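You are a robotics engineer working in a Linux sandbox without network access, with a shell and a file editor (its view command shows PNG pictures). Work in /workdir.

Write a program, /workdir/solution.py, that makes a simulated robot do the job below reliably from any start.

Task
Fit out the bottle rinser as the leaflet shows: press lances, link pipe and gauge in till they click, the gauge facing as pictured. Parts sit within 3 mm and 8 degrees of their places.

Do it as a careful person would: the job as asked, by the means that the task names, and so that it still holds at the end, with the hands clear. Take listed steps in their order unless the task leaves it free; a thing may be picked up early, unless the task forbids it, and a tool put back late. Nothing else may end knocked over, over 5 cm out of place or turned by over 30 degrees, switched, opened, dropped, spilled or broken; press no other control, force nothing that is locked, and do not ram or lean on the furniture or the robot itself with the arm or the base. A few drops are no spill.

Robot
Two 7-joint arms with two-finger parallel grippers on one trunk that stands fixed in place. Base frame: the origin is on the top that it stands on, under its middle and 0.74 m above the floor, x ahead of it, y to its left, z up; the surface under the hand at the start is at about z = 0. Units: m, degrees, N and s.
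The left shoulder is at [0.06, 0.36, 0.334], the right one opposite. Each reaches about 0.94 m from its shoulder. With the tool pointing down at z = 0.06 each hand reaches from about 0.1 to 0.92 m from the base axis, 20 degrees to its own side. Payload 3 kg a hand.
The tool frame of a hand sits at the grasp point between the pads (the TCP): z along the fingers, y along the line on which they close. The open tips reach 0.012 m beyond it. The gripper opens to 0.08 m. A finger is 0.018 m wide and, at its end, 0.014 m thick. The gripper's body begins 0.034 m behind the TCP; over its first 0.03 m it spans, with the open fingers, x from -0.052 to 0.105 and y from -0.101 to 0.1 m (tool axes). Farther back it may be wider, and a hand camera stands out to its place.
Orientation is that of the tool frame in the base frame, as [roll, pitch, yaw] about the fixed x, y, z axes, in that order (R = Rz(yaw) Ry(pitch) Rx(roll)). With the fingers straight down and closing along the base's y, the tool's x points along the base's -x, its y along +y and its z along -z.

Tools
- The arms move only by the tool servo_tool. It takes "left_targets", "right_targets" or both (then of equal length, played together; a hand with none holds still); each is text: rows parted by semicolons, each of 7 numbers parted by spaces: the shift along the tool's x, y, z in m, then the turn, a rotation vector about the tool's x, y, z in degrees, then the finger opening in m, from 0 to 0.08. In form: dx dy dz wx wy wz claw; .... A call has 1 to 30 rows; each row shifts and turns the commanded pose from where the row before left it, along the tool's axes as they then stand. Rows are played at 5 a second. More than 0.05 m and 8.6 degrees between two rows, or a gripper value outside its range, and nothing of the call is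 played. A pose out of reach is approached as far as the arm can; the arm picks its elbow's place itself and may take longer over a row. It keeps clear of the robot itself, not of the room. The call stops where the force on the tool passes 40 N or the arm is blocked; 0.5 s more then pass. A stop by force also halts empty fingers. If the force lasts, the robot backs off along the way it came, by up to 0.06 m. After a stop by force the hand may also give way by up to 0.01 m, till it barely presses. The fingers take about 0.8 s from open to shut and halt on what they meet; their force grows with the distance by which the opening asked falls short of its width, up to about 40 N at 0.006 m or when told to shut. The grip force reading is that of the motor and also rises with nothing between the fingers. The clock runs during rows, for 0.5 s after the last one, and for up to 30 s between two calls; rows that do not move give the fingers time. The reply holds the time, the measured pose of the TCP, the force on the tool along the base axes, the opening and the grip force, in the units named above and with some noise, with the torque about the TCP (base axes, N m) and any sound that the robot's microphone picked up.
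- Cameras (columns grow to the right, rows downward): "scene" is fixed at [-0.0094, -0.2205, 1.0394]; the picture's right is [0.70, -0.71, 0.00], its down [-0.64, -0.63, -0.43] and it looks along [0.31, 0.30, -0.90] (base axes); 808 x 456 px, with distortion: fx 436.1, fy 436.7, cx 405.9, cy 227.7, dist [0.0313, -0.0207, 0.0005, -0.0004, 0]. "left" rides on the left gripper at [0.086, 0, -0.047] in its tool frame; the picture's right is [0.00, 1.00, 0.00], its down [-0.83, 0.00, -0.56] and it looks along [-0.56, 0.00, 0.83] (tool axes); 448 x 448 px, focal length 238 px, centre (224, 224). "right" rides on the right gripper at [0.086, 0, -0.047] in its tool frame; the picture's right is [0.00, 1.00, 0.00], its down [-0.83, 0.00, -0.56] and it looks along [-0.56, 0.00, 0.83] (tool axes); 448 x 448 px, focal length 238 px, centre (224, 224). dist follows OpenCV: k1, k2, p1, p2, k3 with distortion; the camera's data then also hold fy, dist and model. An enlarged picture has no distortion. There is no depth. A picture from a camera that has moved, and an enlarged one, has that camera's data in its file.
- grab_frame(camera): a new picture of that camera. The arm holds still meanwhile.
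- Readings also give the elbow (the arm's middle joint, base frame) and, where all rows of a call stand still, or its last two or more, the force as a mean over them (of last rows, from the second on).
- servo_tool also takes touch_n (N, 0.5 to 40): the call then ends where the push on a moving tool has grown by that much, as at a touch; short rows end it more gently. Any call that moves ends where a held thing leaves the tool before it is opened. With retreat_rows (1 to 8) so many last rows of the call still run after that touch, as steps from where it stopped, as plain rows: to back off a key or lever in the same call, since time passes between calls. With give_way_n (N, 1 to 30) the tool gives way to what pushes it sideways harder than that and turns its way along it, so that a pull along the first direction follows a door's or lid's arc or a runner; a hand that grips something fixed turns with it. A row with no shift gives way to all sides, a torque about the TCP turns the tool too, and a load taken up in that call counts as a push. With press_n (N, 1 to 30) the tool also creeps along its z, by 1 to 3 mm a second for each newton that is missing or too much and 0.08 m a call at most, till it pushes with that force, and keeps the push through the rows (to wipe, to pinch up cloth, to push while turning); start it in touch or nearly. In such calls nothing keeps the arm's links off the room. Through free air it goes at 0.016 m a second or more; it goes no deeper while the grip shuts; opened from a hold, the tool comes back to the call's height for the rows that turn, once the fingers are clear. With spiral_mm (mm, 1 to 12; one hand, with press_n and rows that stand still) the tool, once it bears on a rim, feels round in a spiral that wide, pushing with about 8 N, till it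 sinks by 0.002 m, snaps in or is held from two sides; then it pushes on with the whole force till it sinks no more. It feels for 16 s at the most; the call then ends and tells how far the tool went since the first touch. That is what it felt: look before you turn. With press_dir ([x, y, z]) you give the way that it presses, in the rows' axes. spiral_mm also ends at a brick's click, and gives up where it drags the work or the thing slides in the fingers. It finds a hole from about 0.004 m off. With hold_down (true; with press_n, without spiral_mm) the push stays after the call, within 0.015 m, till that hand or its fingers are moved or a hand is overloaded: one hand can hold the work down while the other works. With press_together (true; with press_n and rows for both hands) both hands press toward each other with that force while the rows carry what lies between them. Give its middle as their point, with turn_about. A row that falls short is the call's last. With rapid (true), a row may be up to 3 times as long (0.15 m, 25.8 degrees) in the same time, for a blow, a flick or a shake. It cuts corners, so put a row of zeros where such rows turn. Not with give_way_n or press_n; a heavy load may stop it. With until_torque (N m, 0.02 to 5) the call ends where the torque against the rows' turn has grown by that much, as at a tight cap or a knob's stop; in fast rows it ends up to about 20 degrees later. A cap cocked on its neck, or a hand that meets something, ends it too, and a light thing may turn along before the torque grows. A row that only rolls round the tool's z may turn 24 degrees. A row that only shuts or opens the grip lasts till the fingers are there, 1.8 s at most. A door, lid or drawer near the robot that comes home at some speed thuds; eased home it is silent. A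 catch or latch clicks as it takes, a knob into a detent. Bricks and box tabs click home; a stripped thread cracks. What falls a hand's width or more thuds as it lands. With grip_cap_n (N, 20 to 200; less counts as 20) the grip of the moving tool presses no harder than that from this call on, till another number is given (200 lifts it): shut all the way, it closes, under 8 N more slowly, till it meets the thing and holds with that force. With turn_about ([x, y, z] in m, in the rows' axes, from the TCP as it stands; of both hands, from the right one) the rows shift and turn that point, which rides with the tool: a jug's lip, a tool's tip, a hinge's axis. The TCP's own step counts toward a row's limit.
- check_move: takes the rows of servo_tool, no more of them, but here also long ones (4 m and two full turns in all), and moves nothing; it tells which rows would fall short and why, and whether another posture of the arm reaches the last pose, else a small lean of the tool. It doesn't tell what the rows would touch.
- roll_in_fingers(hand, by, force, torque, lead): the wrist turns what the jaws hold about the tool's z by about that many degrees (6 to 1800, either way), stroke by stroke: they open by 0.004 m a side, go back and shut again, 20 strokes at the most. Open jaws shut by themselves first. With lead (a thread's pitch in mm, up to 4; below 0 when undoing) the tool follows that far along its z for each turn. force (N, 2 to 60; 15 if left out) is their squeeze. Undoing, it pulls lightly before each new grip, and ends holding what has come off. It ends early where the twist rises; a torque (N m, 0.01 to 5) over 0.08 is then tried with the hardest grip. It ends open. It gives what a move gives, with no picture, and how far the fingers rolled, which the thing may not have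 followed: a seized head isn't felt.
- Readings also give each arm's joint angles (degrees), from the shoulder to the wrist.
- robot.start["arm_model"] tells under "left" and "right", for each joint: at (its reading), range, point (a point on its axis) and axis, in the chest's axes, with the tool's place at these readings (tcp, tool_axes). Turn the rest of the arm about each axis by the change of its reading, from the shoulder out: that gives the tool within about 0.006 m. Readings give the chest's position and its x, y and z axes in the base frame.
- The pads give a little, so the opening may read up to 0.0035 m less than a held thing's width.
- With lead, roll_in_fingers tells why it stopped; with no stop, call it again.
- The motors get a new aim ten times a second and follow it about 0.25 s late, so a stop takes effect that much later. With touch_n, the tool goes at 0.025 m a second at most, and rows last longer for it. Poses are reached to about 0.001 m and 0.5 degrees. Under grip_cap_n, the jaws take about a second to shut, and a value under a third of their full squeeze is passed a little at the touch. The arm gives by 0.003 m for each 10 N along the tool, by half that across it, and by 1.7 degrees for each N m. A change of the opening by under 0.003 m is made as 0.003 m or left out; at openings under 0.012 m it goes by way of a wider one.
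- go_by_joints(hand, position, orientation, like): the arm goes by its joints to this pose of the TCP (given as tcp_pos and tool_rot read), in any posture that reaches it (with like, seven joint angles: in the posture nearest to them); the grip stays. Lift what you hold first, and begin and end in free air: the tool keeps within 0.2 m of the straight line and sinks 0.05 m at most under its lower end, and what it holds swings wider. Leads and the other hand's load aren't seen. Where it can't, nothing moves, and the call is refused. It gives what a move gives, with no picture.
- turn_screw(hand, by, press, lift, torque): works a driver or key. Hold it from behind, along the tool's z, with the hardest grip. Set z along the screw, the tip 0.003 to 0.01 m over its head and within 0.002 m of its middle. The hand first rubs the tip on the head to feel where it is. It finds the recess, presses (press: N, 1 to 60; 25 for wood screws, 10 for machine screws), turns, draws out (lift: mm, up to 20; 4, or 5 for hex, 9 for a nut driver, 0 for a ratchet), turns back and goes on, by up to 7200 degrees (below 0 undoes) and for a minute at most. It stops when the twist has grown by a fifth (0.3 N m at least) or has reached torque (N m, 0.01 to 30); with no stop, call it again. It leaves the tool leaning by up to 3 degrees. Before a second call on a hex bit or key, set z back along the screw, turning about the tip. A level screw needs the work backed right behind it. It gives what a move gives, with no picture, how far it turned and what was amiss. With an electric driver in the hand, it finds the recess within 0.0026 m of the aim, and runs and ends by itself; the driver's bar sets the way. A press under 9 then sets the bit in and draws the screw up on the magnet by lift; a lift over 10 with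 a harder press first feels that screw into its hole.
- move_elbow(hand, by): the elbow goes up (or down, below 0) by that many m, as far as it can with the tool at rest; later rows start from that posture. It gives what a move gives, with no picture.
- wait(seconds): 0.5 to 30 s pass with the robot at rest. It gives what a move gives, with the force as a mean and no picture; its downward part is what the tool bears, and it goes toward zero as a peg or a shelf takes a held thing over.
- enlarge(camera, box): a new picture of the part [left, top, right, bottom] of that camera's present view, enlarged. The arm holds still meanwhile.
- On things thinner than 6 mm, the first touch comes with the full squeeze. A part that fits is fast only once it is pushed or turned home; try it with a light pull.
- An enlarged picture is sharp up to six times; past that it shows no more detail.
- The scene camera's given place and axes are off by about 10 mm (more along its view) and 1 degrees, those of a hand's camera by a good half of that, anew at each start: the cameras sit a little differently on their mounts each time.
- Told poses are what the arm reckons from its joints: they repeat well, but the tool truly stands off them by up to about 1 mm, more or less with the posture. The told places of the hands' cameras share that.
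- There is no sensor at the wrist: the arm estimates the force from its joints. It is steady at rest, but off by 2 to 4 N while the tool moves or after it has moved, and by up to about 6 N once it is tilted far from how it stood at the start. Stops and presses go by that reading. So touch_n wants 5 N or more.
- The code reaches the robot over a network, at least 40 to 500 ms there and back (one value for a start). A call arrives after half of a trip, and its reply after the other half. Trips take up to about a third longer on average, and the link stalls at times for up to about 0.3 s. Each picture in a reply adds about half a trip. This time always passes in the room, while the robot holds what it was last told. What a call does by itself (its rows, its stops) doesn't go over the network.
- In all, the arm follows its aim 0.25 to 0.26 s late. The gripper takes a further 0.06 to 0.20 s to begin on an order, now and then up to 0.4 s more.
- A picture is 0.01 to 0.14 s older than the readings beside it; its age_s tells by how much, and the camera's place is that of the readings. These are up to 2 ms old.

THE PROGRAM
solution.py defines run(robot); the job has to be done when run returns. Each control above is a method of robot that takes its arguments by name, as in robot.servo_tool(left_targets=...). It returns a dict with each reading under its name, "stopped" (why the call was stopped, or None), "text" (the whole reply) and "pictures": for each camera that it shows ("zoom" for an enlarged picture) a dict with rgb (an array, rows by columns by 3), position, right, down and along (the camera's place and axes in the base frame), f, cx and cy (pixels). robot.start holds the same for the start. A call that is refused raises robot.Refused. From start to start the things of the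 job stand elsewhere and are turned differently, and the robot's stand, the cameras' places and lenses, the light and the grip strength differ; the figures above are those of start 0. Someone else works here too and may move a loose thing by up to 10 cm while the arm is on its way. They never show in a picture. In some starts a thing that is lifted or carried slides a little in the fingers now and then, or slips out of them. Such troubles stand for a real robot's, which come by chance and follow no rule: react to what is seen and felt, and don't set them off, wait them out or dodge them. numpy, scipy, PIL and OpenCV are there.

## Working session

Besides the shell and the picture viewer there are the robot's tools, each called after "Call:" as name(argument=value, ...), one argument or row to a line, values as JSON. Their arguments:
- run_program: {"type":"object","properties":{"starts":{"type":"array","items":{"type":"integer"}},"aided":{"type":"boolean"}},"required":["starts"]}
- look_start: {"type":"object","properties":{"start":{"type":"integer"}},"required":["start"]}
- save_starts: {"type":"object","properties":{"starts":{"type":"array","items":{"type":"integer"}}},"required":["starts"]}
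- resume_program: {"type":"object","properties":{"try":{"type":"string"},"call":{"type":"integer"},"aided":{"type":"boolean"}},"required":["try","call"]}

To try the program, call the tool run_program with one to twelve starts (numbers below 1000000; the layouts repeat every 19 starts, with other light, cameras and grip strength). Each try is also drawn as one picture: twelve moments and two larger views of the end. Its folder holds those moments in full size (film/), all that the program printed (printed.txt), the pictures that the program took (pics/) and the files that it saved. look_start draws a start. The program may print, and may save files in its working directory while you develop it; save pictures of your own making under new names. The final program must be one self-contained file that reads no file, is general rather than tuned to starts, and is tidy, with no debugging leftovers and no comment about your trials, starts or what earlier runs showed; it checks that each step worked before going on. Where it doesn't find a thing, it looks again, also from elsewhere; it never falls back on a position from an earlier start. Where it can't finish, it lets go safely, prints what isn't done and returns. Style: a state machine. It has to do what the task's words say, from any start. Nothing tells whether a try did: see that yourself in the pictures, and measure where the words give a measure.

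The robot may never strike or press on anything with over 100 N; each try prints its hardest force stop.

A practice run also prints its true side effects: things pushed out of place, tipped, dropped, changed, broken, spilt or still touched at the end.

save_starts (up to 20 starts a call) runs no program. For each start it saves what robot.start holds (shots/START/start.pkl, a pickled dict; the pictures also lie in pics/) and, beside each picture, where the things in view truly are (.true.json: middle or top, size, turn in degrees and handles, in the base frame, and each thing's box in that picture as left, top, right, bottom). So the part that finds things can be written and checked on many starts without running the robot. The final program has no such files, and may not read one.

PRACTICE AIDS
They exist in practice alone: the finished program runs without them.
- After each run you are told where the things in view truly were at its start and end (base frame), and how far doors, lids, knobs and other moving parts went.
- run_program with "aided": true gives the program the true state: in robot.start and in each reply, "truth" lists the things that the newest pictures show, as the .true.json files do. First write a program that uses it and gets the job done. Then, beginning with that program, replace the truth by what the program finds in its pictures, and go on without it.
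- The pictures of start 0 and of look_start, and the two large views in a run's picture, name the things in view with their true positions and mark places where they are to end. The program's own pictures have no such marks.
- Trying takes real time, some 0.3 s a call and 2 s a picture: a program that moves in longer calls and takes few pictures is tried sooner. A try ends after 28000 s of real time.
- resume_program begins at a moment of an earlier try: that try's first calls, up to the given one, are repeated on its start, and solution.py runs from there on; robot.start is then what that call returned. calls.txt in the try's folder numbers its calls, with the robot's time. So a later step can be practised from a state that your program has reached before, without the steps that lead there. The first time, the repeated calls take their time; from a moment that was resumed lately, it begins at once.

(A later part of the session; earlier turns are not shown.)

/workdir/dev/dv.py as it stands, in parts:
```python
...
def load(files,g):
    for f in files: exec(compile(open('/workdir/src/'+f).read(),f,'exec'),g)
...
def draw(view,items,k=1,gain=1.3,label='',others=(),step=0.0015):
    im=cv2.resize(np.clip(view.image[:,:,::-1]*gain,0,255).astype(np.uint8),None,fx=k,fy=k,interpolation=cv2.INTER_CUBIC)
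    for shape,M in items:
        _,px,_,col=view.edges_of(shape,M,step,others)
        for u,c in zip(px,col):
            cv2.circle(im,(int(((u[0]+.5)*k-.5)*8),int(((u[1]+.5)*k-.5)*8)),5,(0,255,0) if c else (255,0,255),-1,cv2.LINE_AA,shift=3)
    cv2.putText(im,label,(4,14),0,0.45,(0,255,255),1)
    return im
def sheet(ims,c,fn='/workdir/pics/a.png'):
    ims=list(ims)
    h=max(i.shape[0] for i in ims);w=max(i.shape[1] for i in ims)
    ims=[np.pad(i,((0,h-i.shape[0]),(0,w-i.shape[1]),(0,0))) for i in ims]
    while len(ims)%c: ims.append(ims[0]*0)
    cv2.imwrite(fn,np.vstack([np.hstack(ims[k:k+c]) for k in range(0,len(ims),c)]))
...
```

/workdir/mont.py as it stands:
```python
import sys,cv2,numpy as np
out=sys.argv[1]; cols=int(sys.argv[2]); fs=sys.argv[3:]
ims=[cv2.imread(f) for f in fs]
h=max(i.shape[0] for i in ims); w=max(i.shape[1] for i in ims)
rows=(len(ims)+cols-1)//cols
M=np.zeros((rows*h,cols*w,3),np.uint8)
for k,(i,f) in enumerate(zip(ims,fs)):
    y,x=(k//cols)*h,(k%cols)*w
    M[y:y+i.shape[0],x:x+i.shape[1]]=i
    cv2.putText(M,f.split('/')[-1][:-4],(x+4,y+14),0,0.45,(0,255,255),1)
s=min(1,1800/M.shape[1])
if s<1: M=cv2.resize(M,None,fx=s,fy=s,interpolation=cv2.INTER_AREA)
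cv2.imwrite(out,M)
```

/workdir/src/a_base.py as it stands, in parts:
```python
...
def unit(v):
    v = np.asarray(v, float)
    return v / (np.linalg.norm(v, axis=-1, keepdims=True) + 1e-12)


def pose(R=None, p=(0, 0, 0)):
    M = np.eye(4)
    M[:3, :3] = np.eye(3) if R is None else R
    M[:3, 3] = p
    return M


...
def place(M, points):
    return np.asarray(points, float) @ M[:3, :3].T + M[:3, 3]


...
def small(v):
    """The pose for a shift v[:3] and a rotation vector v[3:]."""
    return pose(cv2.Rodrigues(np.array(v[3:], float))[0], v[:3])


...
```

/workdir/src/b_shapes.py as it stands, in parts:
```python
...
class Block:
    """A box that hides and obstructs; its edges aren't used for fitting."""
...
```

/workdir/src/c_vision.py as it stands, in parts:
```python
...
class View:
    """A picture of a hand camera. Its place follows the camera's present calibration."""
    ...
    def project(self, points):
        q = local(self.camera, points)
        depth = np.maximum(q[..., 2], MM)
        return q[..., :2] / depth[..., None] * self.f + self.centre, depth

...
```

```bash
cd /workdir; cat dev/cal4.py dev/cal5.py dev/e1.py dev/k1.py dev/handm.py; ls start0/pics; cat shots/0/pics/*scene*.true.json | head -120
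```

```text
from dv import *
load(['a_base.py','b_shapes.py','c_vision.py'],globals())
from scipy.optimize import least_squares
L=pickle.load(open('runs/005_start6/log2.pkl','rb'))
def pan(ro=10.2,ri=5.25,rc=6.7,h=18,dc=1.8):
    S0=[[31,-78],[31,0],[31,78],[-31,-30],[-31,30],[-31,78]]
    return Shape(*[Turned([(ri,-h,'dark'),(ro,-h,'plain'),(ro,0,'plain'),(rc,0,'plain'),(ri,-dc,'dark')],at=(x,y,0)) for x,y in S0])
PAN=pan();res=[]
for i,p in enumerate(L):
    if p['tag']!='pan': continue
    v=View(p,told(p),np.eye(4)); M=pose(p=[0.381,0,0.054])
    g=np.arange(-16,17,1.5)*MM; sh=np.array([[a,b,0] for a in g for b in g])
    best=max(((s.max(),z,s.argmax()) for z in(-.008,-.004,0,.004,.008) for s in [agreement(v,PAN,shifted(M,[0,0,z]),sh,MM)[0]]))
    M=shifted(M,sh[best[2]]+[0,0,best[1]])
    M,met,info=fit(PAN,M,[v],np.array([3,2,1.5,1,1,.7])*MM)
    print(i,p['cam'],round(best[0],2),round(met,2),M[:3,3]*1000,np.degrees(twist(M)[3:]))
    res.append((p,M,info))
NOM=pose(np.c_[[0,1,0],unit([-0.827,0,-0.5622]),unit([-0.5622,0,0.827])],[0.086,0,-0.047])
for mode in('cam','tool'):
  for hands in(['right'],['left'],['left','right']):
   for fs in (0,1):
    rr=[r for r in res if r[0]['cam'] in hands]
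    def f(x,raw=False):
        P=pose(p=[0.381,0,0.054])@small(x[:6]); out=[]
        for p,M,info in rr:
            d=x[7:13] if p['cam']=='right' else x[13:19]
            base=told(p) if mode=='cam' else p['T'+p['cam']]@NOM
            rel=inverse(told(p))@M; rel[:3,3]*=1+x[6]*fs
            W=base@small(d)@rel
            out.append(np.r_[(W[:3,3]-P[:3,3])*1000,np.degrees(twist(inverse(P)@W)[3:])])
        if raw: return np.array(out)
        return np.r_[(np.array(out)/[.3,.3,.3,.2,.2,.1]).ravel(),x[7:10]/.01,x[10:13]/.015,x[13:16]/.01,x[16:19]/.015,x[6]]
    s=least_squares(f,np.zeros(19)); o=f(s.x,True)
    print(mode,hands,'scale',round(s.x[6],4),'rms',np.sqrt((o**2).mean(0)).round(2),'pan',(s.x[:3]*1000).round(1),np.degrees(s.x[3:6]).round(2),'R',(s.x[7:10]*1000).round(1),np.degrees(s.x[10:13]).round(2),'L',(s.x[13:16]*1000).round(1),np.degrees(s.x[16:19]).round(2))
from dv import *
load(['a_base.py','b_shapes.py','c_vision.py'],globals())
L=pickle.load(open('runs/005_start6/log2.pkl','rb'));L4=pickle.load(open('runs/004_start6/log2.pkl','rb'))
NOM=pose(np.c_[[0,1,0],unit([-0.827,0,-0.5622]),unit([-0.5622,0,0.827])],[0.086,0,-0.047])
MT={'right':NOM@small(np.r_[-2.7e-3,3.2e-3,-5.6e-3,np.radians([.21,-.02,-.23])]),'left':NOM@small(np.r_[3.4e-3,4.6e-3,-1.3e-3,np.radians([-.11,-.04,.29])])}
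def views(tag,LL): return [View(p,p['T'+p['cam']],MT[p['cam']]) for p in LL if p['tag'].startswith(tag)]
def lance(rc,hc,ch,rt,z1,z2,z3,r3):
    return Shape(Turned([(0,0,'blue'),(rc,0,'blue'),(rc,hc-ch,'blue'),(rc-ch,hc,'blue'),(rt,hc,'steel'),(rt,z1,'brass'),(rt,z2,'brass'),(r3,z3,'brass'),(0,z3,'')]))
def link(rs,ls,cs,rc,hc,rt,zb,rb,w):
    a=np.linspace(0,np.pi/2,6); arc=[(w-rb+rb*np.cos(t),0,zb-rb+rb*np.sin(t)) for t in a]
    path=[(w,0,hc-4)]+arc+[(-x,y,z) for x,y,z in arc[::-1]]+[(-w,0,hc-4)]
    return Shape(Tube(path,rt,'red'),*[Turned([(0,-ls,'red'),(rs-cs,-ls,'red'),(rs,cs-ls,'red'),(rs,0,'red'),(rc,0,'red'),(rc,hc,'red'),(0,hc,'')],at=(s*w,0,0)) for s in(-1,1)])
def gauge(rs,ls,cs,rc,zc,rd,tb,tf,ch):
    return Shape(Turned([(0,-ls,'brass'),(rs-cs,-ls,'brass'),(rs,cs-ls,'brass'),(rs,0,'brass'),(rc,0,'brass'),(rc,14,''),(0,14,'')]),
      Turned([(0,-tb,'black'),(rd-ch,-tb,'black'),(rd,ch-tb,'black'),(rd,tf,'dial'),(0,tf,'')],at=(0,0,zc),axis=EY))
def cup(rh,rf,hf,r1,z1,z2,ro,H,ri,z3,r4,z4):
    return Shape(Turned([(rh,0,'white'),(rf,0,'white'),(rf,hf,'white'),(r1,z1,'white'),(ro,z2,'white'),(ro,H,'white'),(ri,H,'white'),(ri,z3,'white'),(r4,z4,'white'),(rh,z4,'white')]))
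def centred(sh,R,c): return pose(R,np.array(c)-R@sh.middle)
which=sys.argv[1]
if which=='lance':
    fn=lance;par=dict(rc=9,hc=17,ch=1.2,rt=4,z1=70,z2=77,z3=83,r3=1.3)
    vs=views('lance',L); groups=[[[vs[0]]+views('link',L)[1:],pose(p=[.286,.175,.025])],[[vs[1]]+views('lance',L4),pose(p=[.426,.175,.025])]]
if which=='link':
    fn=link;par=dict(rs=5,ls=17,cs=1,rc=8.5,hc=11,rt=7,zb=28.5,rb=8,w=30)
    groups=[[views('link',L)+views('link',L4),centred(fn(**par),turn(EZ,98)@turn(EX,-95),[.246,.171,.019])]]
if which=='gauge':
    fn=gauge;par=dict(rs=4.8,ls=16,cs=1,rc=7,zc=36,rd=24,tb=10,tf=11,ch=1.5)
    groups=[[views('gauge',L)+views('gauge',L4),centred(fn(**par),turn(EZ,120)@turn(EX,-90)@turn(EY,180),[.276,.017,.021])]]
if which=='cup':
    fn=cup;par=dict(rh=4.6,rf=11,hf=10,r1=17,z1=12,z2=28,ro=25,H=40,ri=22,z3=29,r4=14,z4=14)
    groups=[[views('cup',L),pose(p=[.241,-.183,.01])],[views('cup top',L4),pose(p=[.345,-.278,.01])],[views('cup side',L4),pose(p=[.486,-.16,.01])]]
sh=fn(**par)
for g in groups:
    c=[fit(sh,M,g[0],np.array([6,4,3,2,1.5,1])*MM) for M in ([g[1],centred(sh,turn(EZ,180)@g[1][:3,:3],place(g[1],sh.middle))] if which in('link','gauge') else [g[1]])]
    c+=[fit(sh,M@pose(turn(EX,a)),g[0],np.array([6,4,3,2,1.5,1,1,1])*MM) for M,_,_ in c[:] for a in(-20,-10,10,20)];g[1],met,_=max(c,key=lambda t:t[1]); print(met)
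par=refine(globals(),fn,par,groups,iters=6,reach=0.002)
par=refine(globals(),fn,par,groups,iters=2,reach=0.0008)
sh=fn(**par)
for g in groups: print(g[1][:3], fit(sh,g[1],g[0],[.0007])[1])
sheet([draw(v,[(sh,g[1])],1) for g in groups for v in g[0]][:4],4,f'pics/{which}.png')
def run(robot):
    x=X(robot)
    def still(h,n=2,**k): return x.servo(h,[[0]*6+[x.grip[h]]]*n,**k)
    def show(h,tag):
        r=x.last; t=[l for l in r['text'].split('\n') if not any(l.startswith(a) for a in('left_','right_','chest','clock'))]
        print('>>',tag,'t',r['clock'],r[h+'_tcp_pos'],r[h+'_tool_rot'],'F',r[h+'_wrist_force'],'M',r[h+'_wrist_torque'],'w',r[h+'_gripper_width'],'g',r[h+'_grasp_force'],t,[k for k in r if k not in robot.start],r['stopped'])
    def exact(h,B,**k):
        x.go(h,B,**k); still(h); x.go(h,B); still(h)
    h='left'
    x.go('right',T(DOWN,[0.4,-0.42,0.35]))
    x.go(h,T(DOWN,[0.426,0.175,0.2]),g=0.03)
    exact(h,T(DOWN,[0.426,0.175,0.080])); show(h,'at')
    x.zoom(h,[124,130,324,330],'pre')
    x.fingers(h,0.0); show(h,'grip'); still(h,4); show(h,'grip2')
    x.go(h,T(DOWN,[0.426,0.175,0.15])); show(h,'lift')
    x.zoom(h,[124,130,324,330],'held')
    exact(h,T(DOWN,[0.407,0.078,0.130])); show(h,'over')
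    x.zoom(h,[124,130,324,330],'over')
    for i in range(14):
        x.servo(h,[[0,0,0.002,0,0,0,0]]+[[0]*7]*2); show(h,'down%d'%i)
        if x.last['stopped']: break
    x.zoom(h,[124,130,324,330],'in')
    x.fingers(h,0.03); show(h,'open')
    x.zoom(h,[124,130,324,330],'free')
    x.go(h,T(DOWN,[0.407,0.078,0.2]))
    # second lance with press_n
    x.go(h,T(DOWN,[0.356,0.23,0.2])); exact(h,T(DOWN,[0.356,0.23,0.080]))
    x.fingers(h,0.0); still(h,3); x.go(h,T(DOWN,[0.356,0.23,0.2]))
    Rg=rv([0,0,-45])@DOWN
    x.go(h,T(Rg,[0.407+0.003,0.0,0.2])); exact(h,T(Rg,[0.407+0.003,0.0,0.128])); show(h,'over')
    x.servo(h,[[0,0,0.002,0,0,0,0]]*10,touch_n=6); show(h,'touch')
    still(h,5,press_n=28,spiral_mm=5); show(h,'spiral')
    still(h,10,press_n=30); show(h,'press')
    x.zoom(h,[124,130,324,330],'in')
    x.fingers(h,0.03); show(h,'open')
    x.go(h,T(Rg,[0.407,0.0,0.22]))
    print(robot.check_move(left_targets='0 0 -0.1 0 0 0 0.03; 0 0 0 0 0 200 0.03; -0.9 0 0 0 0 0 0.03'))
    x.go(h,T(DOWN,[0.4,0.42,0.35]))
    h='right'
    x.go(h,T(DOWN,[0.345,-0.278,0.15]),g=0.07); exact(h,T(DOWN,[0.345,-0.278,0.048]))
    x.fingers(h,0.0,grip_cap_n=20); still(h,3); show(h,'cup')
    x.zoom(h,[104,130,344,370],'cup')
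    x.go(h,T(DOWN,[0.345,-0.278,0.2])); x.go(h,T(DOWN,[0.407,0,0.2])); exact(h,T(DOWN,[0.407,0,0.178]))
    x.zoom(h,[104,130,344,370],'cup')
    x.servo(h,[[0,0,0.005,0,0,0,0]]*16,touch_n=6); show(h,'cup touch')
    x.zoom(h,[104,130,344,370],'cup')
    x.fingers(h,0.065); show(h,'open'); x.go(h,T(DOWN,[0.407,0,0.22]))
    x.zoom_at(h,[0.407,0.04,0.09],0.08)
    r=robot.go_by_joints(hand=h,position=[0.4,-0.3,0.3],orientation=[180,0,180]); print(r['text'])
    x.save()
from dv import *
load(['a_base.py','e_kin.py'],globals())
import re
d=pickle.load(open('shots/6/start.pkl','rb')); chest=pose(p=d['chest position'])
ch={h:Chain(d['arm_model'][h],chest) for h in HANDS}
for run in('005','006'):
  q={h:np.array(d[h+'_joint angles']) for h in HANDS}
  for l in open(f'runs/{run}_start6/printed.txt'):
    if not l.startswith('go '): continue
    h=l.split()[1]; q1=np.array(eval(re.search(r'q (\[.*?\])',l).group(1))); c=ch[h]
    R,p,pts,_=c.forward(np.array([q[h],q1])); A,B=pose(R[0],p[0]),pose(R[1],p[1])
    tgt=np.array(re.search(r'\[(.*?)\]',l).group(1).split(),float)
    if apart(A,B)[0]>0.01 or apart(A,B)[1]>5:
        P=c.follow(q[h],[between(A,B,s) for s in np.linspace(0,1,25)])
        e=None if P is None else c.forward(P[-1:])[2][0,3]-pts[1,3]
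        print(h[0],'fk err',np.round((p[1]-tgt)*1000),q1,'diff',None if P is None else np.round(P[-1]-q1),'elbow',pts[1,3].round(2),None if e is None else e.round(2))
    q[h]=q1
from dv import *
load(['a_base.py','b_shapes.py','c_vision.py'],globals())
L=pickle.load(open('runs/005_start6/log2.pkl','rb'));L4=pickle.load(open('runs/004_start6/log2.pkl','rb'))
NOM=pose(np.c_[[0,1,0],unit([-0.827,0,-0.5622]),unit([-0.5622,0,0.827])],[0.086,0,-0.047])
MT={'right':NOM@small(np.r_[-2.7e-3,3.2e-3,-5.6e-3,np.radians([.21,-.02,-.23])]),'left':NOM@small(np.r_[3.4e-3,4.6e-3,-1.3e-3,np.radians([-.11,-.04,.29])])}
def hand(w):
    h=w*500
    B=[Block((-20,20),(-102,102),(-115,-36)),Block((-53,-20),(-19,19),(-82,-44)),Block((68,110),(-16,16),(-72,-30)),Block((20,75),(-8,8),(-95,-58)),Block((-45,45),(-45,45),(-200,-100))]
    for s in(-1,1):
        B+=[Block((-9,9),sorted((s*h,s*(h+15))),(-9,9)),Block((-11,11),sorted((s*(h+7),s*(h+27))),(-37,-9))]
    return B
ims=[]
for p in [L4[-7],L4[-5],L[23],L[26],L[22],L4[-4]]:
    v=View(p,p['Tleft'],MT['left']); im=draw(v,[],1,1.0)
    im=cv2.resize(im,None,fx=1.33,fy=1.33)
    for b in hand(p['right_w']):
        C=np.array(list(itertools.product((-1,1),repeat=3))); px=v.project(place(p['Tright'],b.middle+C*b.half))[0]*1.33
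        for i in range(8):
            for j in range(i):
                if np.abs(C[i]-C[j]).sum()==2: cv2.line(im,tuple(px[i].astype(int)),tuple(px[j].astype(int)),(0,200,0),1)
    ims.append(im)
sheet(ims,3)
000_left.json
000_left.png
000_right.json
000_right.png
000_scene.json
000_scene.png
{"time_s": 0.0, "things": [{"name": "neck cup", "centre": [0.3, -0.185, 0.03], "size": [0.05, 0.05, 0.04], "yaw": 23.0, "tilt": 0, "foot_top_z": [0.01, 0.05], "box": [482, 315, 506, 338]}, {"name": "neck cup", "centre": [0.337, -0.271, 0.03], "size": [0.05, 0.05, 0.04], "yaw": 125.0, "tilt": 0, "foot_top_z": [0.01, 0.05], "box": [523, 330, 547, 355]}, {"name": "neck cup", "centre": [0.164, -0.087, 0.03], "size": [0.05, 0.05, 0.04], "yaw": -149.0, "tilt": 0, "foot_top_z": [0.01, 0.05], "box": [409, 327, 432, 351]}, {"name": "spray lance", "centre": [0.376, 0.175, 0.059], "size": [0.018, 0.018, 0.098], "yaw": -90.0, "tilt": 0, "foot_top_z": [0.01, 0.108], "box": [401, 193, 408, 212]}, {"name": "spray lance", "centre": [0.306, 0.23, 0.059], "size": [0.018, 0.018, 0.098], "yaw": -90.0, "tilt": 0, "foot_top_z": [0.01, 0.108], "box": [367, 196, 374, 216]}, {"name": "spray lance", "centre": [0.236, 0.175, 0.059], "size": [0.018, 0.018, 0.098], "yaw": -90.0, "tilt": 0, "foot_top_z": [0.01, 0.108], "box": [360, 229, 369, 248]}, {"name": "link pipe", "centre": [0.156, 0.016, 0.017], "size": [0.078, 0.017, 0.056], "yaw": -96.0, "tilt": 125, "foot_top_z": [-0.006, 0.041], "box": [372, 293, 403, 328]}, {"name": "rinser gauge", "centre": [0.212, 0.109, 0.021], "size": [0.048, 0.022, 0.076], "yaw": 132.0, "tilt": 90, "foot_top_z": [0.01, 0.032], "box": [367, 253, 387, 285]}, {"name": "rinser leaflet", "centre": [0.571, 0.013, 0.133], "size": [0.42, 0.193, 0.265], "yaw": -92.0, "tilt": 0, "foot_top_z":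 [0.0, 0.265], "box": [420, 78, 577, 284]}, {"name": "rinser pan", "centre": [0.331, 0.005, 0.032], "size": [0.261, 0.135, 0.044], "yaw": -90.0, "tilt": 0, "foot_top_z": [0.01, 0.054], "box": [389, 218, 498, 320]}]}
```

View /workdir/start0/pics/000_scene.png

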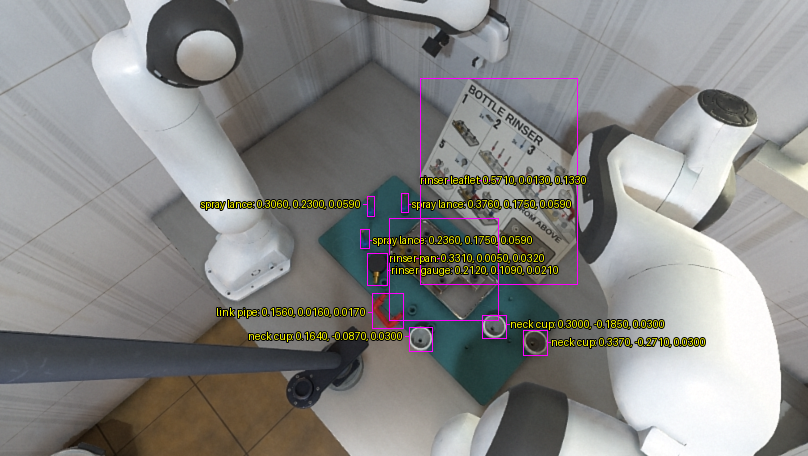

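View /workdir/runs/006_start6/film.png

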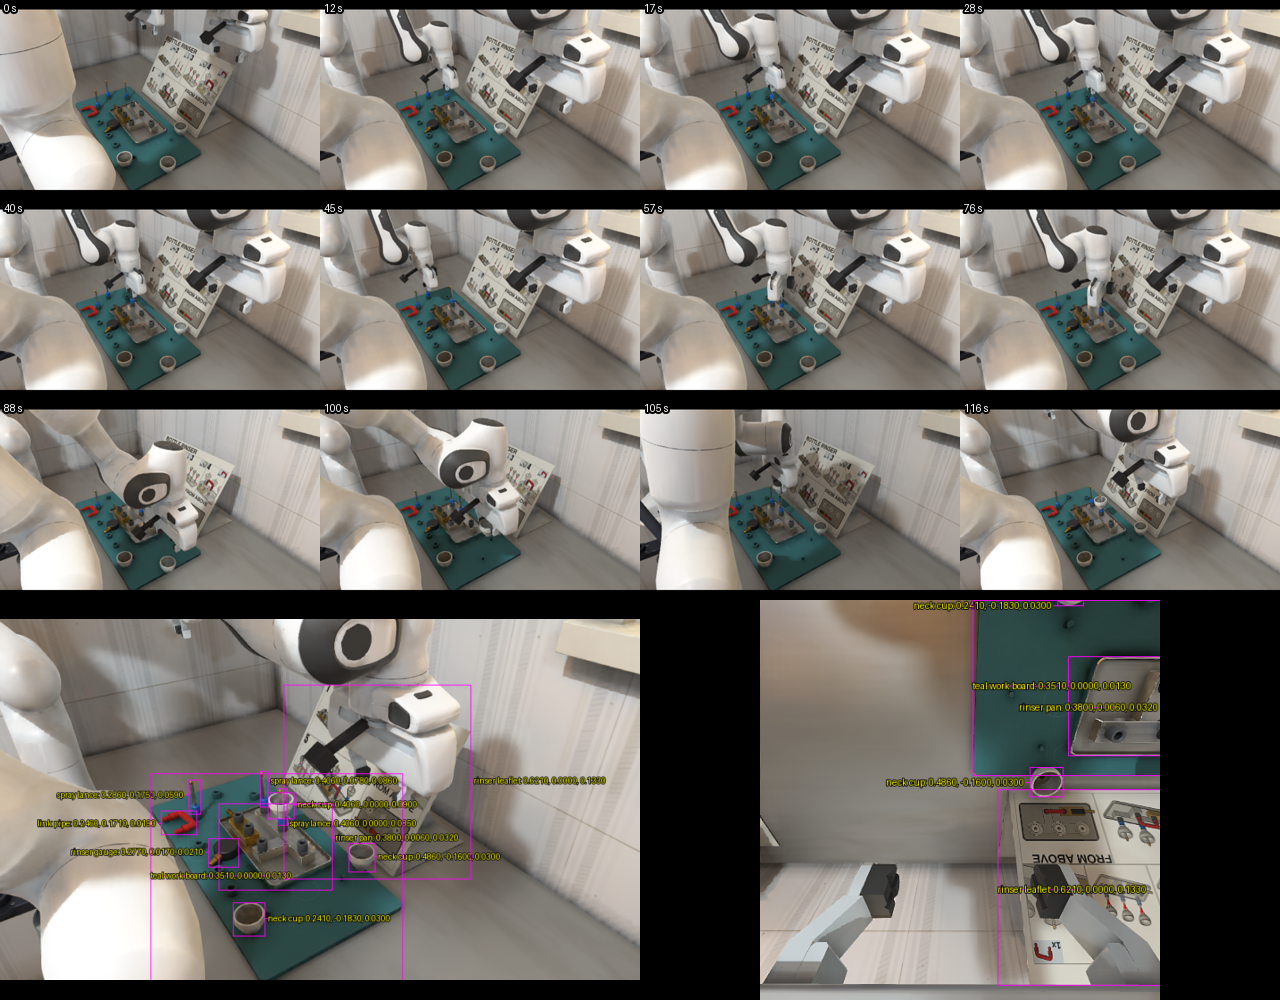

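```bash
cd /workdir; ls pics runs/003_start6/pics runs/002_start3/pics | head -80; python3 - <<'E'
import json,glob
for s in range(19):
    T={}
    for f in glob.glob(f'shots/{s}/pics/*.true.json'):
        for t in json.load(open(f))['things']:
            T[(t['name'],tuple(t['centre']))]=t
    out=[]
    for (n,c),t in sorted(T.items()):
        if n in('neck cup','link pipe','rinser gauge','rinser pan','rinser leaflet'):
            out.append(f"{n.split()[-1] if n!='link pipe' else 'link'}({c[0]:.3f},{c[1]:.3f},{c[2]:.3f} y{t['yaw']:.0f} t{t['tilt']})")
    print(s,' '.join(out))
E
```

```text
pics:
a.png
b.png
cup.png
gauge.png
lance.png
link.png
m0.png
m1.png
m2.png
m3.png
m4.png

runs/002_start3/pics:
000_left.json
000_left.png
000_right.json
000_right.png
000_scene.json
000_scene.png
001_zoom.json
001_zoom.png
002_zoom.json
002_zoom.png
003_zoom.json
003_zoom.png
004_zoom.json
004_zoom.png

runs/003_start6/pics:
000_left.json
000_left.png
000_right.json
000_right.png
000_scene.json
000_scene.png
005_right.json
005_right.png
006_zoom.json
006_zoom.png
007_zoom.json
007_zoom.png
008_zoom.json
008_zoom.png
009_zoom.json
009_zoom.png
010_zoom.json
010_zoom.png
011_zoom.json
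011_zoom.png
012_zoom.json
012_zoom.png
013_zoom.json
013_zoom.png
016_right.json
016_right.png
017_zoom.json
017_zoom.png
018_scene.json
018_scene.png
0 link(0.156,0.016,0.017 y-96 t125) cup(0.164,-0.087,0.030 y-149 t0) cup(0.300,-0.185,0.030 y23 t0) cup(0.337,-0.271,0.030 y125 t0) gauge(0.212,0.109,0.021 y132 t90) leaflet(0.571,0.013,0.133 y-92 t0) pan(0.331,0.005,0.032 y-90 t0)
1 link(0.190,-0.129,0.019 y-158 t95) cup(0.223,-0.313,0.030 y61 t0) cup(0.308,-0.280,0.030 y-90 t0) cup(0.386,-0.220,0.030 y-90 t0) gauge(0.199,-0.230,0.021 y-27 t90) leaflet(0.567,-0.036,0.133 y-88 t0) pan(0.331,-0.044,0.032 y-90 t0)
2 link(0.275,-0.129,0.019 y78 t95) cup(0.240,-0.255,0.030 y101 t0) cup(0.335,-0.365,0.030 y-4 t0) cup(0.436,-0.270,0.030 y-90 t0) gauge(0.468,0.159,0.021 y75 t90) leaflet(0.618,-0.118,0.133 y-92 t0) pan(0.381,-0.094,0.032 y-90 t0)
3 link(0.291,-0.281,0.018 y0 t126) cup(0.265,0.046,0.030 y-12 t0) cup(0.386,-0.205,0.030 y-58 t0) cup(0.474,-0.240,0.030 y-166 t0) gauge(0.248,0.145,0.021 y-78 t90) leaflet(0.625,0.023,0.133 y-91 t0)
4 link(0.251,-0.105,0.038 y-90 t0) cup(0.239,-0.319,0.030 y9 t0) cup(0.412,-0.353,0.020 y-47 t0) cup(0.436,-0.220,0.030 y-90 t0) gauge(0.212,-0.080,0.021 y174 t90) leaflet(0.620,-0.134,0.133 y-91 t0) pan(0.381,-0.044,0.032 y-90 t0)
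5 link(0.322,-0.195,0.019 y-168 t95) cup(0.249,-0.270,0.030 y150 t0) cup(0.353,-0.302,0.020 y-168 t0) cup(0.458,-0.173,0.030 y-105 t0) gauge(0.237,0.114,0.021 y68 t90) leaflet(0.612,0.081,0.133 y-92 t0) pan(0.381,0.006,0.032 y-90 t0)
6 link(0.246,0.171,0.019 y98 t95) cup(0.241,-0.183,0.030 y26 t0) cup(0.345,-0.278,0.030 y-42 t0) cup(0.486,-0.160,0.030 y1 t0) gauge(0.276,0.017,0.021 y120 t90) leaflet(0.621,0.000,0.133 y-90 t0) pan(0.381,0.006,0.032 y-90 t0)
7 link(0.247,0.351,0.019 y40 t95) cup(0.178,-0.057,0.030 y83 t0) cup(0.281,-0.210,0.020 y173 t0) cup(0.371,-0.095,0.030 y-159 t0) gauge(0.188,0.286,0.021 y-17 t90) leaflet(0.567,0.101,0.133 y-94 t0) pan(0.331,0.105,0.032 y-90 t0)
8 link(0.238,0.100,0.019 y-59 t95) cup(0.246,-0.205,0.030 y-62 t0) cup(0.414,-0.211,0.030 y-16 t0) cup(0.436,-0.120,0.030 y-90 t0) gauge(0.250,-0.099,0.021 y-37 t90) leaflet(0.622,0.083,0.133 y-91 t0) pan(0.381,0.055,0.032 y-90 t0)
9 link(0.248,-0.214,0.017 y107 t82) cup(0.280,-0.120,0.030 y-90 t0) cup(0.368,-0.205,0.030 y165 t0) cup(0.469,-0.135,0.030 y18 t0) gauge(0.241,0.201,0.021 y-131 t90) leaflet(0.631,0.059,0.133 y-91 t0) pan(0.381,0.055,0.032 y-90 t0)
10 link(0.266,-0.087,0.019 y35 t95) cup(0.233,-0.213,0.030 y-6 t0) cup(0.340,-0.313,0.020 y-175 t0) cup(0.436,-0.170,0.030 y-90 t0) gauge(0.275,0.056,0.021 y-10 t90) leaflet(0.618,0.009,0.133 y-94 t0) pan(0.381,0.006,0.032 y-90 t0)
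11 link(0.120,-0.226,0.015 y-24 t82) cup(0.135,-0.150,0.030 y16 t0) cup(0.228,-0.262,0.030 y-70 t0) cup(0.336,-0.170,0.030 y-90 t0) gauge(0.125,0.146,0.021 y-57 t90) leaflet(0.516,-0.056,0.133 y-88 t0) pan(0.281,0.005,0.032 y-90 t0)
12 link(0.249,0.113,0.019 y163 t95) cup(0.276,-0.249,0.030 y179 t0) cup(0.436,-0.170,0.030 y-90 t0) cup(0.449,-0.244,0.030 y143 t0) gauge(0.217,0.012,0.021 y-166 t90) leaflet(0.633,0.002,0.133 y-90 t0) pan(0.381,0.006,0.032 y-90 t0)
13 link(0.249,-0.117,0.019 y-15 t95) cup(0.219,-0.228,0.030 y-134 t0) cup(0.337,-0.323,0.020 y37 t0) cup(0.436,-0.170,0.030 y-90 t0) gauge(0.237,0.259,0.021 y126 t90) leaflet(0.624,0.024,0.133 y-92 t0) pan(0.381,0.005,0.032 y-90 t0)
14 link(0.246,0.019,0.019 y-167 t95) cup(0.252,-0.236,0.030 y32 t0) cup(0.356,-0.302,0.020 y179 t0) cup(0.436,-0.170,0.030 y-90 t0) gauge(0.243,0.115,0.021 y-100 t90) leaflet(0.616,-0.041,0.133 y-87 t0) pan(0.381,0.005,0.032 y-90 t0)
15 link(0.229,-0.213,0.019 y97 t95) cup(0.234,-0.122,0.030 y-107 t0) cup(0.358,-0.320,0.018 y-29 t64) cup(0.429,-0.195,0.030 y20 t0) gauge(0.308,0.243,0.021 y-127 t90) leaflet(0.613,-0.012,0.133 y-88 t0) pan(0.381,0.006,0.032 y-90 t0)
16 link(0.241,-0.034,0.019 y-25 t95) cup(0.223,-0.224,0.030 y-14 t0) cup(0.408,-0.290,0.020 y157 t0) cup(0.470,-0.206,0.030 y148 t0) gauge(0.278,0.114,0.021 y154 t90) leaflet(0.625,-0.020,0.133 y-92 t0) pan(0.381,0.005,0.032 y-90 t0)
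17 link(0.281,-0.039,0.019 y74 t95) cup(0.235,-0.159,0.030 y-177 t0) cup(0.436,-0.170,0.030 y-90 t0) cup(0.454,-0.259,0.030 y30 t0) gauge(0.224,0.202,0.021 y-122 t90) leaflet(0.628,-0.015,0.133 y-91 t0) pan(0.381,0.005,0.032 y-90 t0)
18 link(0.158,0.011,0.018 y-89 t126) cup(0.230,-0.170,0.030 y-90 t0) cup(0.304,-0.278,0.030 y28 t0) cup(0.328,-0.174,0.030 y-39 t0) gauge(0.225,-0.235,0.021 y42 t90) leaflet(0.572,-0.027,0.133 y-92 t0) pan(0.331,0.005,0.032 y-90 t0)
```

```bash
cd /workdir; python3 mont.py pics/a.png 3 runs/003_start6/pics/00[6-9]_zoom.png runs/003_start6/pics/01[0-3]_zoom.png runs/003_start6/pics/005_right.png; python3 -c "
import cv2;print(cv2.imread('/workdir/pics/a.png').shape)"
```

```text
(1344, 1344, 3)
```

View /workdir/pics/a.png

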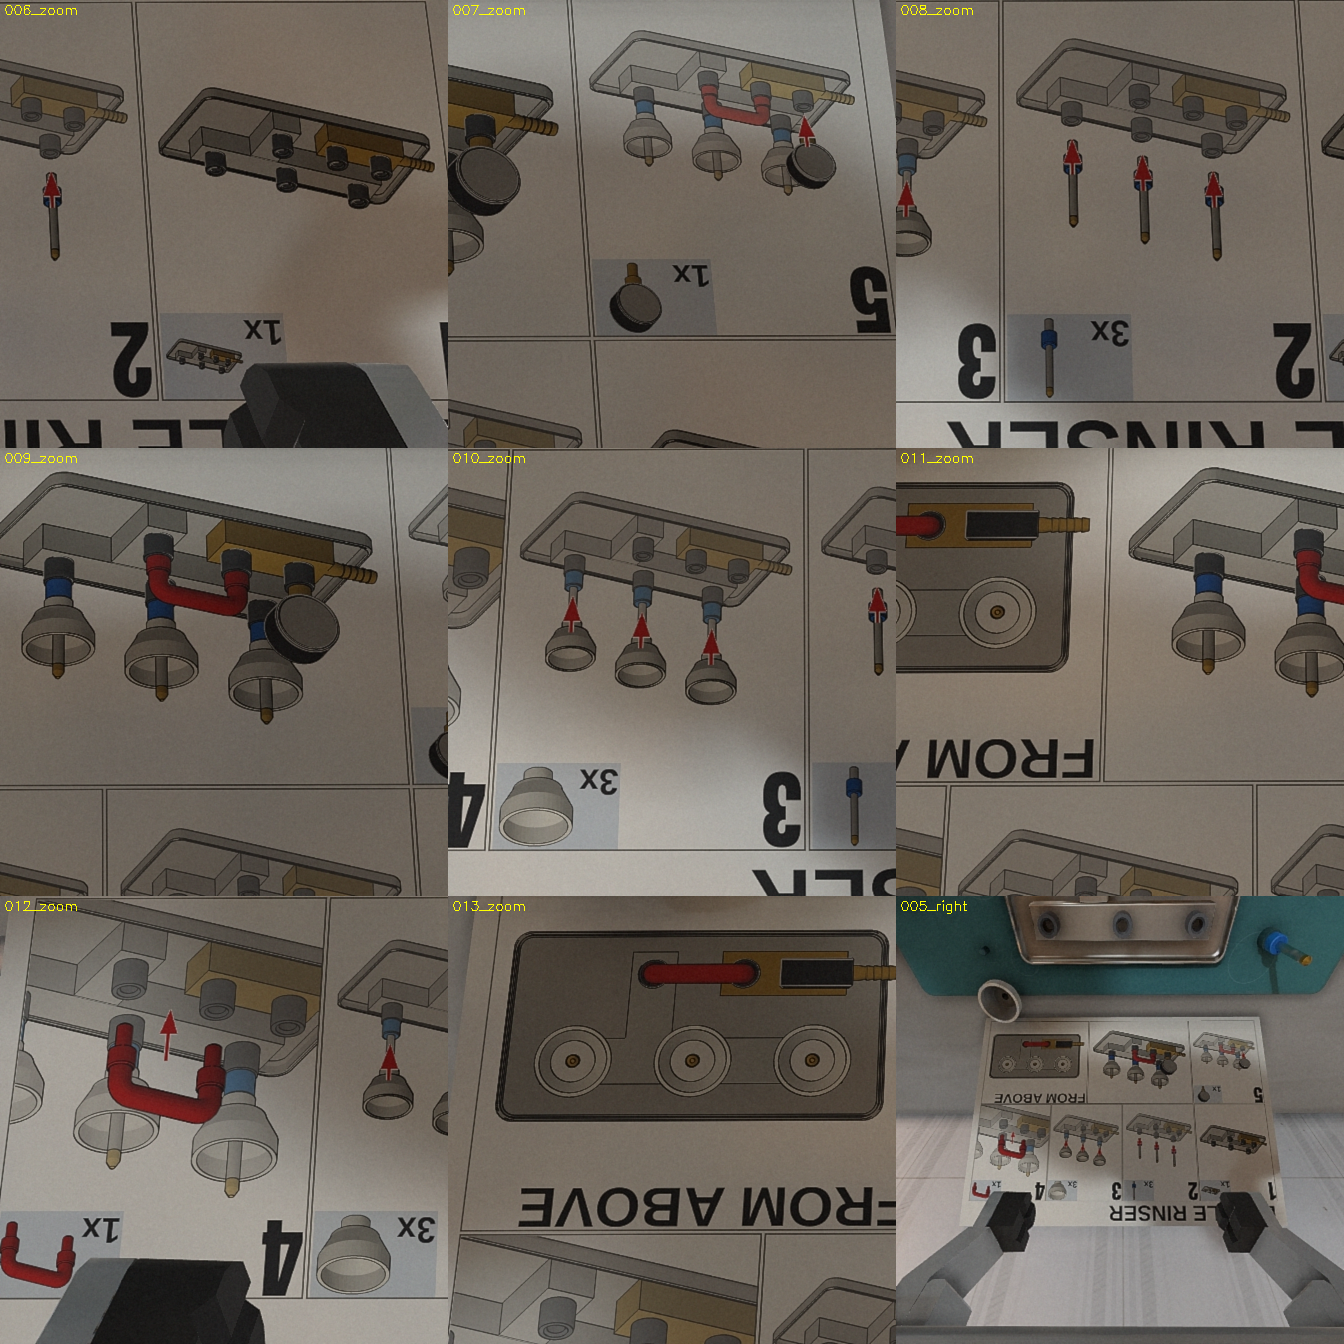

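```bash
cd /workdir; cat > dev/panm.py <<'E'
from dv import *
load(['a_base.py','b_shapes.py','c_vision.py'],globals())
L=pickle.load(open('runs/005_start6/log2.pkl','rb'));L4=pickle.load(open('runs/004_start6/log2.pkl','rb'))
print([(i,p['tag'],p['cam']) for i,p in enumerate(L)]);print([(i,p['tag'],p['cam']) for i,p in enumerate(L4)])
NOM=pose(np.c_[[0,1,0],unit([-0.827,0,-0.5622]),unit([-0.5622,0,0.827])],[0.086,0,-0.047])
MT={'right':NOM@small(np.r_[-2.7e-3,3.2e-3,-5.6e-3,np.radians([.21,-.02,-.23])]),'left':NOM@small(np.r_[3.4e-3,4.6e-3,-1.3e-3,np.radians([-.11,-.04,.29])])}
B=[Block((17,45),(-92,92),(-42,-18)),Block((-45,17),(-44,-16),(-42,-18)),Block((-45,-17),(15,95),(-42,-18)),Block((-62.5,72.5),(-125,125),(-44,-32)),Block((-36,-26),(95,136),(-31,-21))]
ims=[]
pv=[p for p in L if p['tag']=='pan']
for p in [pv[0],pv[1],pv[2],pv[3],pv[5],pv[8]]:
    v=View(p,p['T'+p['cam']],MT[p['cam']]); im=draw(v,[],1,1.3)
    im=cv2.resize(im,None,fx=1.4,fy=1.4)
    for b in B:
        C=np.array(list(itertools.product((-1,1),repeat=3))); px=v.project(place(pose(p=[.376,0,.054]),b.middle+C*b.half))[0]*1.4
        for i in range(8):
            for j in range(i):
                if np.abs(C[i]-C[j]).sum()==2: cv2.line(im,tuple(px[i].astype(int)),tuple(px[j].astype(int)),(0,200,0),1)
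    ims.append(im)
sheet(ims,3)
d=pickle.load(open('shots/6/start.pkl','rb')); m=d['arm_model']['left']
for k in m: print(k,np.round(m[k],3).tolist() if not isinstance(m[k],(str,dict)) else m[k])
E
python3 dev/panm.py
```

```text
[(0, 'pan', 'right'), (1, 'pan', 'right'), (2, 'pan', 'right'), (3, 'pan', 'right'), (4, 'pan', 'right'), (5, 'pan', 'right'), (6, 'pan', 'right'), (7, 'cup', 'right'), (8, 'cup', 'right'), (9, 'gauge', 'right'), (10, 'gauge', 'right'), (11, 'link', 'right'), (12, 'lance', 'right'), (13, 'link', 'right'), (14, 'lance', 'right'), (15, 'pan', 'left'), (16, 'pan', 'left'), (17, 'pan', 'left'), (18, 'pan', 'left'), (19, 'pan', 'left'), (20, 'pan', 'left'), (21, 'pan', 'left'), (22, 'pads', 'left'), (23, 'hand', 'left'), (24, 'pads', 'left'), (25, 'pads', 'left'), (26, 'hand', 'left'), (27, 'own', 'right'), (28, 'own', 'right')]
[(0, 'gauge top', 'right'), (1, 'gauge side', 'right'), (2, 'pan top', 'right'), (3, '', 'right'), (4, '', 'right'), (5, 'pan side', 'right'), (6, '', 'right'), (7, 'cup top', 'right'), (8, 'cup side', 'right'), (9, 'link top', 'left'), (10, 'lance side', 'left'), (11, '', 'left'), (12, 'hand y', 'left'), (13, '', 'left'), (14, '', 'left'), (15, '', 'left'), (16, '', 'left'), (17, '', 'right'), (18, '', 'scene')]
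at [9.68, 0.83, 6.21, 121.67, -0.11, 57.49, 15.99]
range [[-164.0, 164.0], [-99.0, 99.0], [-164.0, 164.0], [6.0, 174.0], [-164.0, 164.0], [-33.0, 179.0], [-209.0, 119.0]]
point [[0.06, 0.36, 0.0], [0.06, 0.36, 0.0], [0.064, 0.359, 0.316], [0.144, 0.337, 0.315], [0.498, 0.236, 0.178], [0.498, 0.236, 0.178], [0.583, 0.211, 0.071]]
axis [[0.0, 0.0, -1.0], [0.168, 0.986, 0.0], [-0.014, 0.002, -1.0], [0.274, 0.962, -0.002], [-0.811, 0.232, 0.537], [0.275, 0.962, 0.0], [-0.0, 0.0, 1.0]]Traceback (most recent call last):
  File "/workdir/dev/panm.py", line 21, in <module>
    for k in m: print(k,np.round(m[k],3).tolist() if not isinstance(m[k],(str,dict)) else m[k])
                        ~~~~~~~~^^^^^^^^
    return _wrapfunc(a, 'round', decimals=decimals, out=out)
    return _wrapit(obj, method, *args, **kwds)
    result = getattr(arr, method)(*args, **kwds)
numpy._core._exceptions._UFuncOutputCastingError: Cannot cast ufunc 'multiply' output from dtype('float64') to dtype('bool') with casting rule 'same_kind'
```

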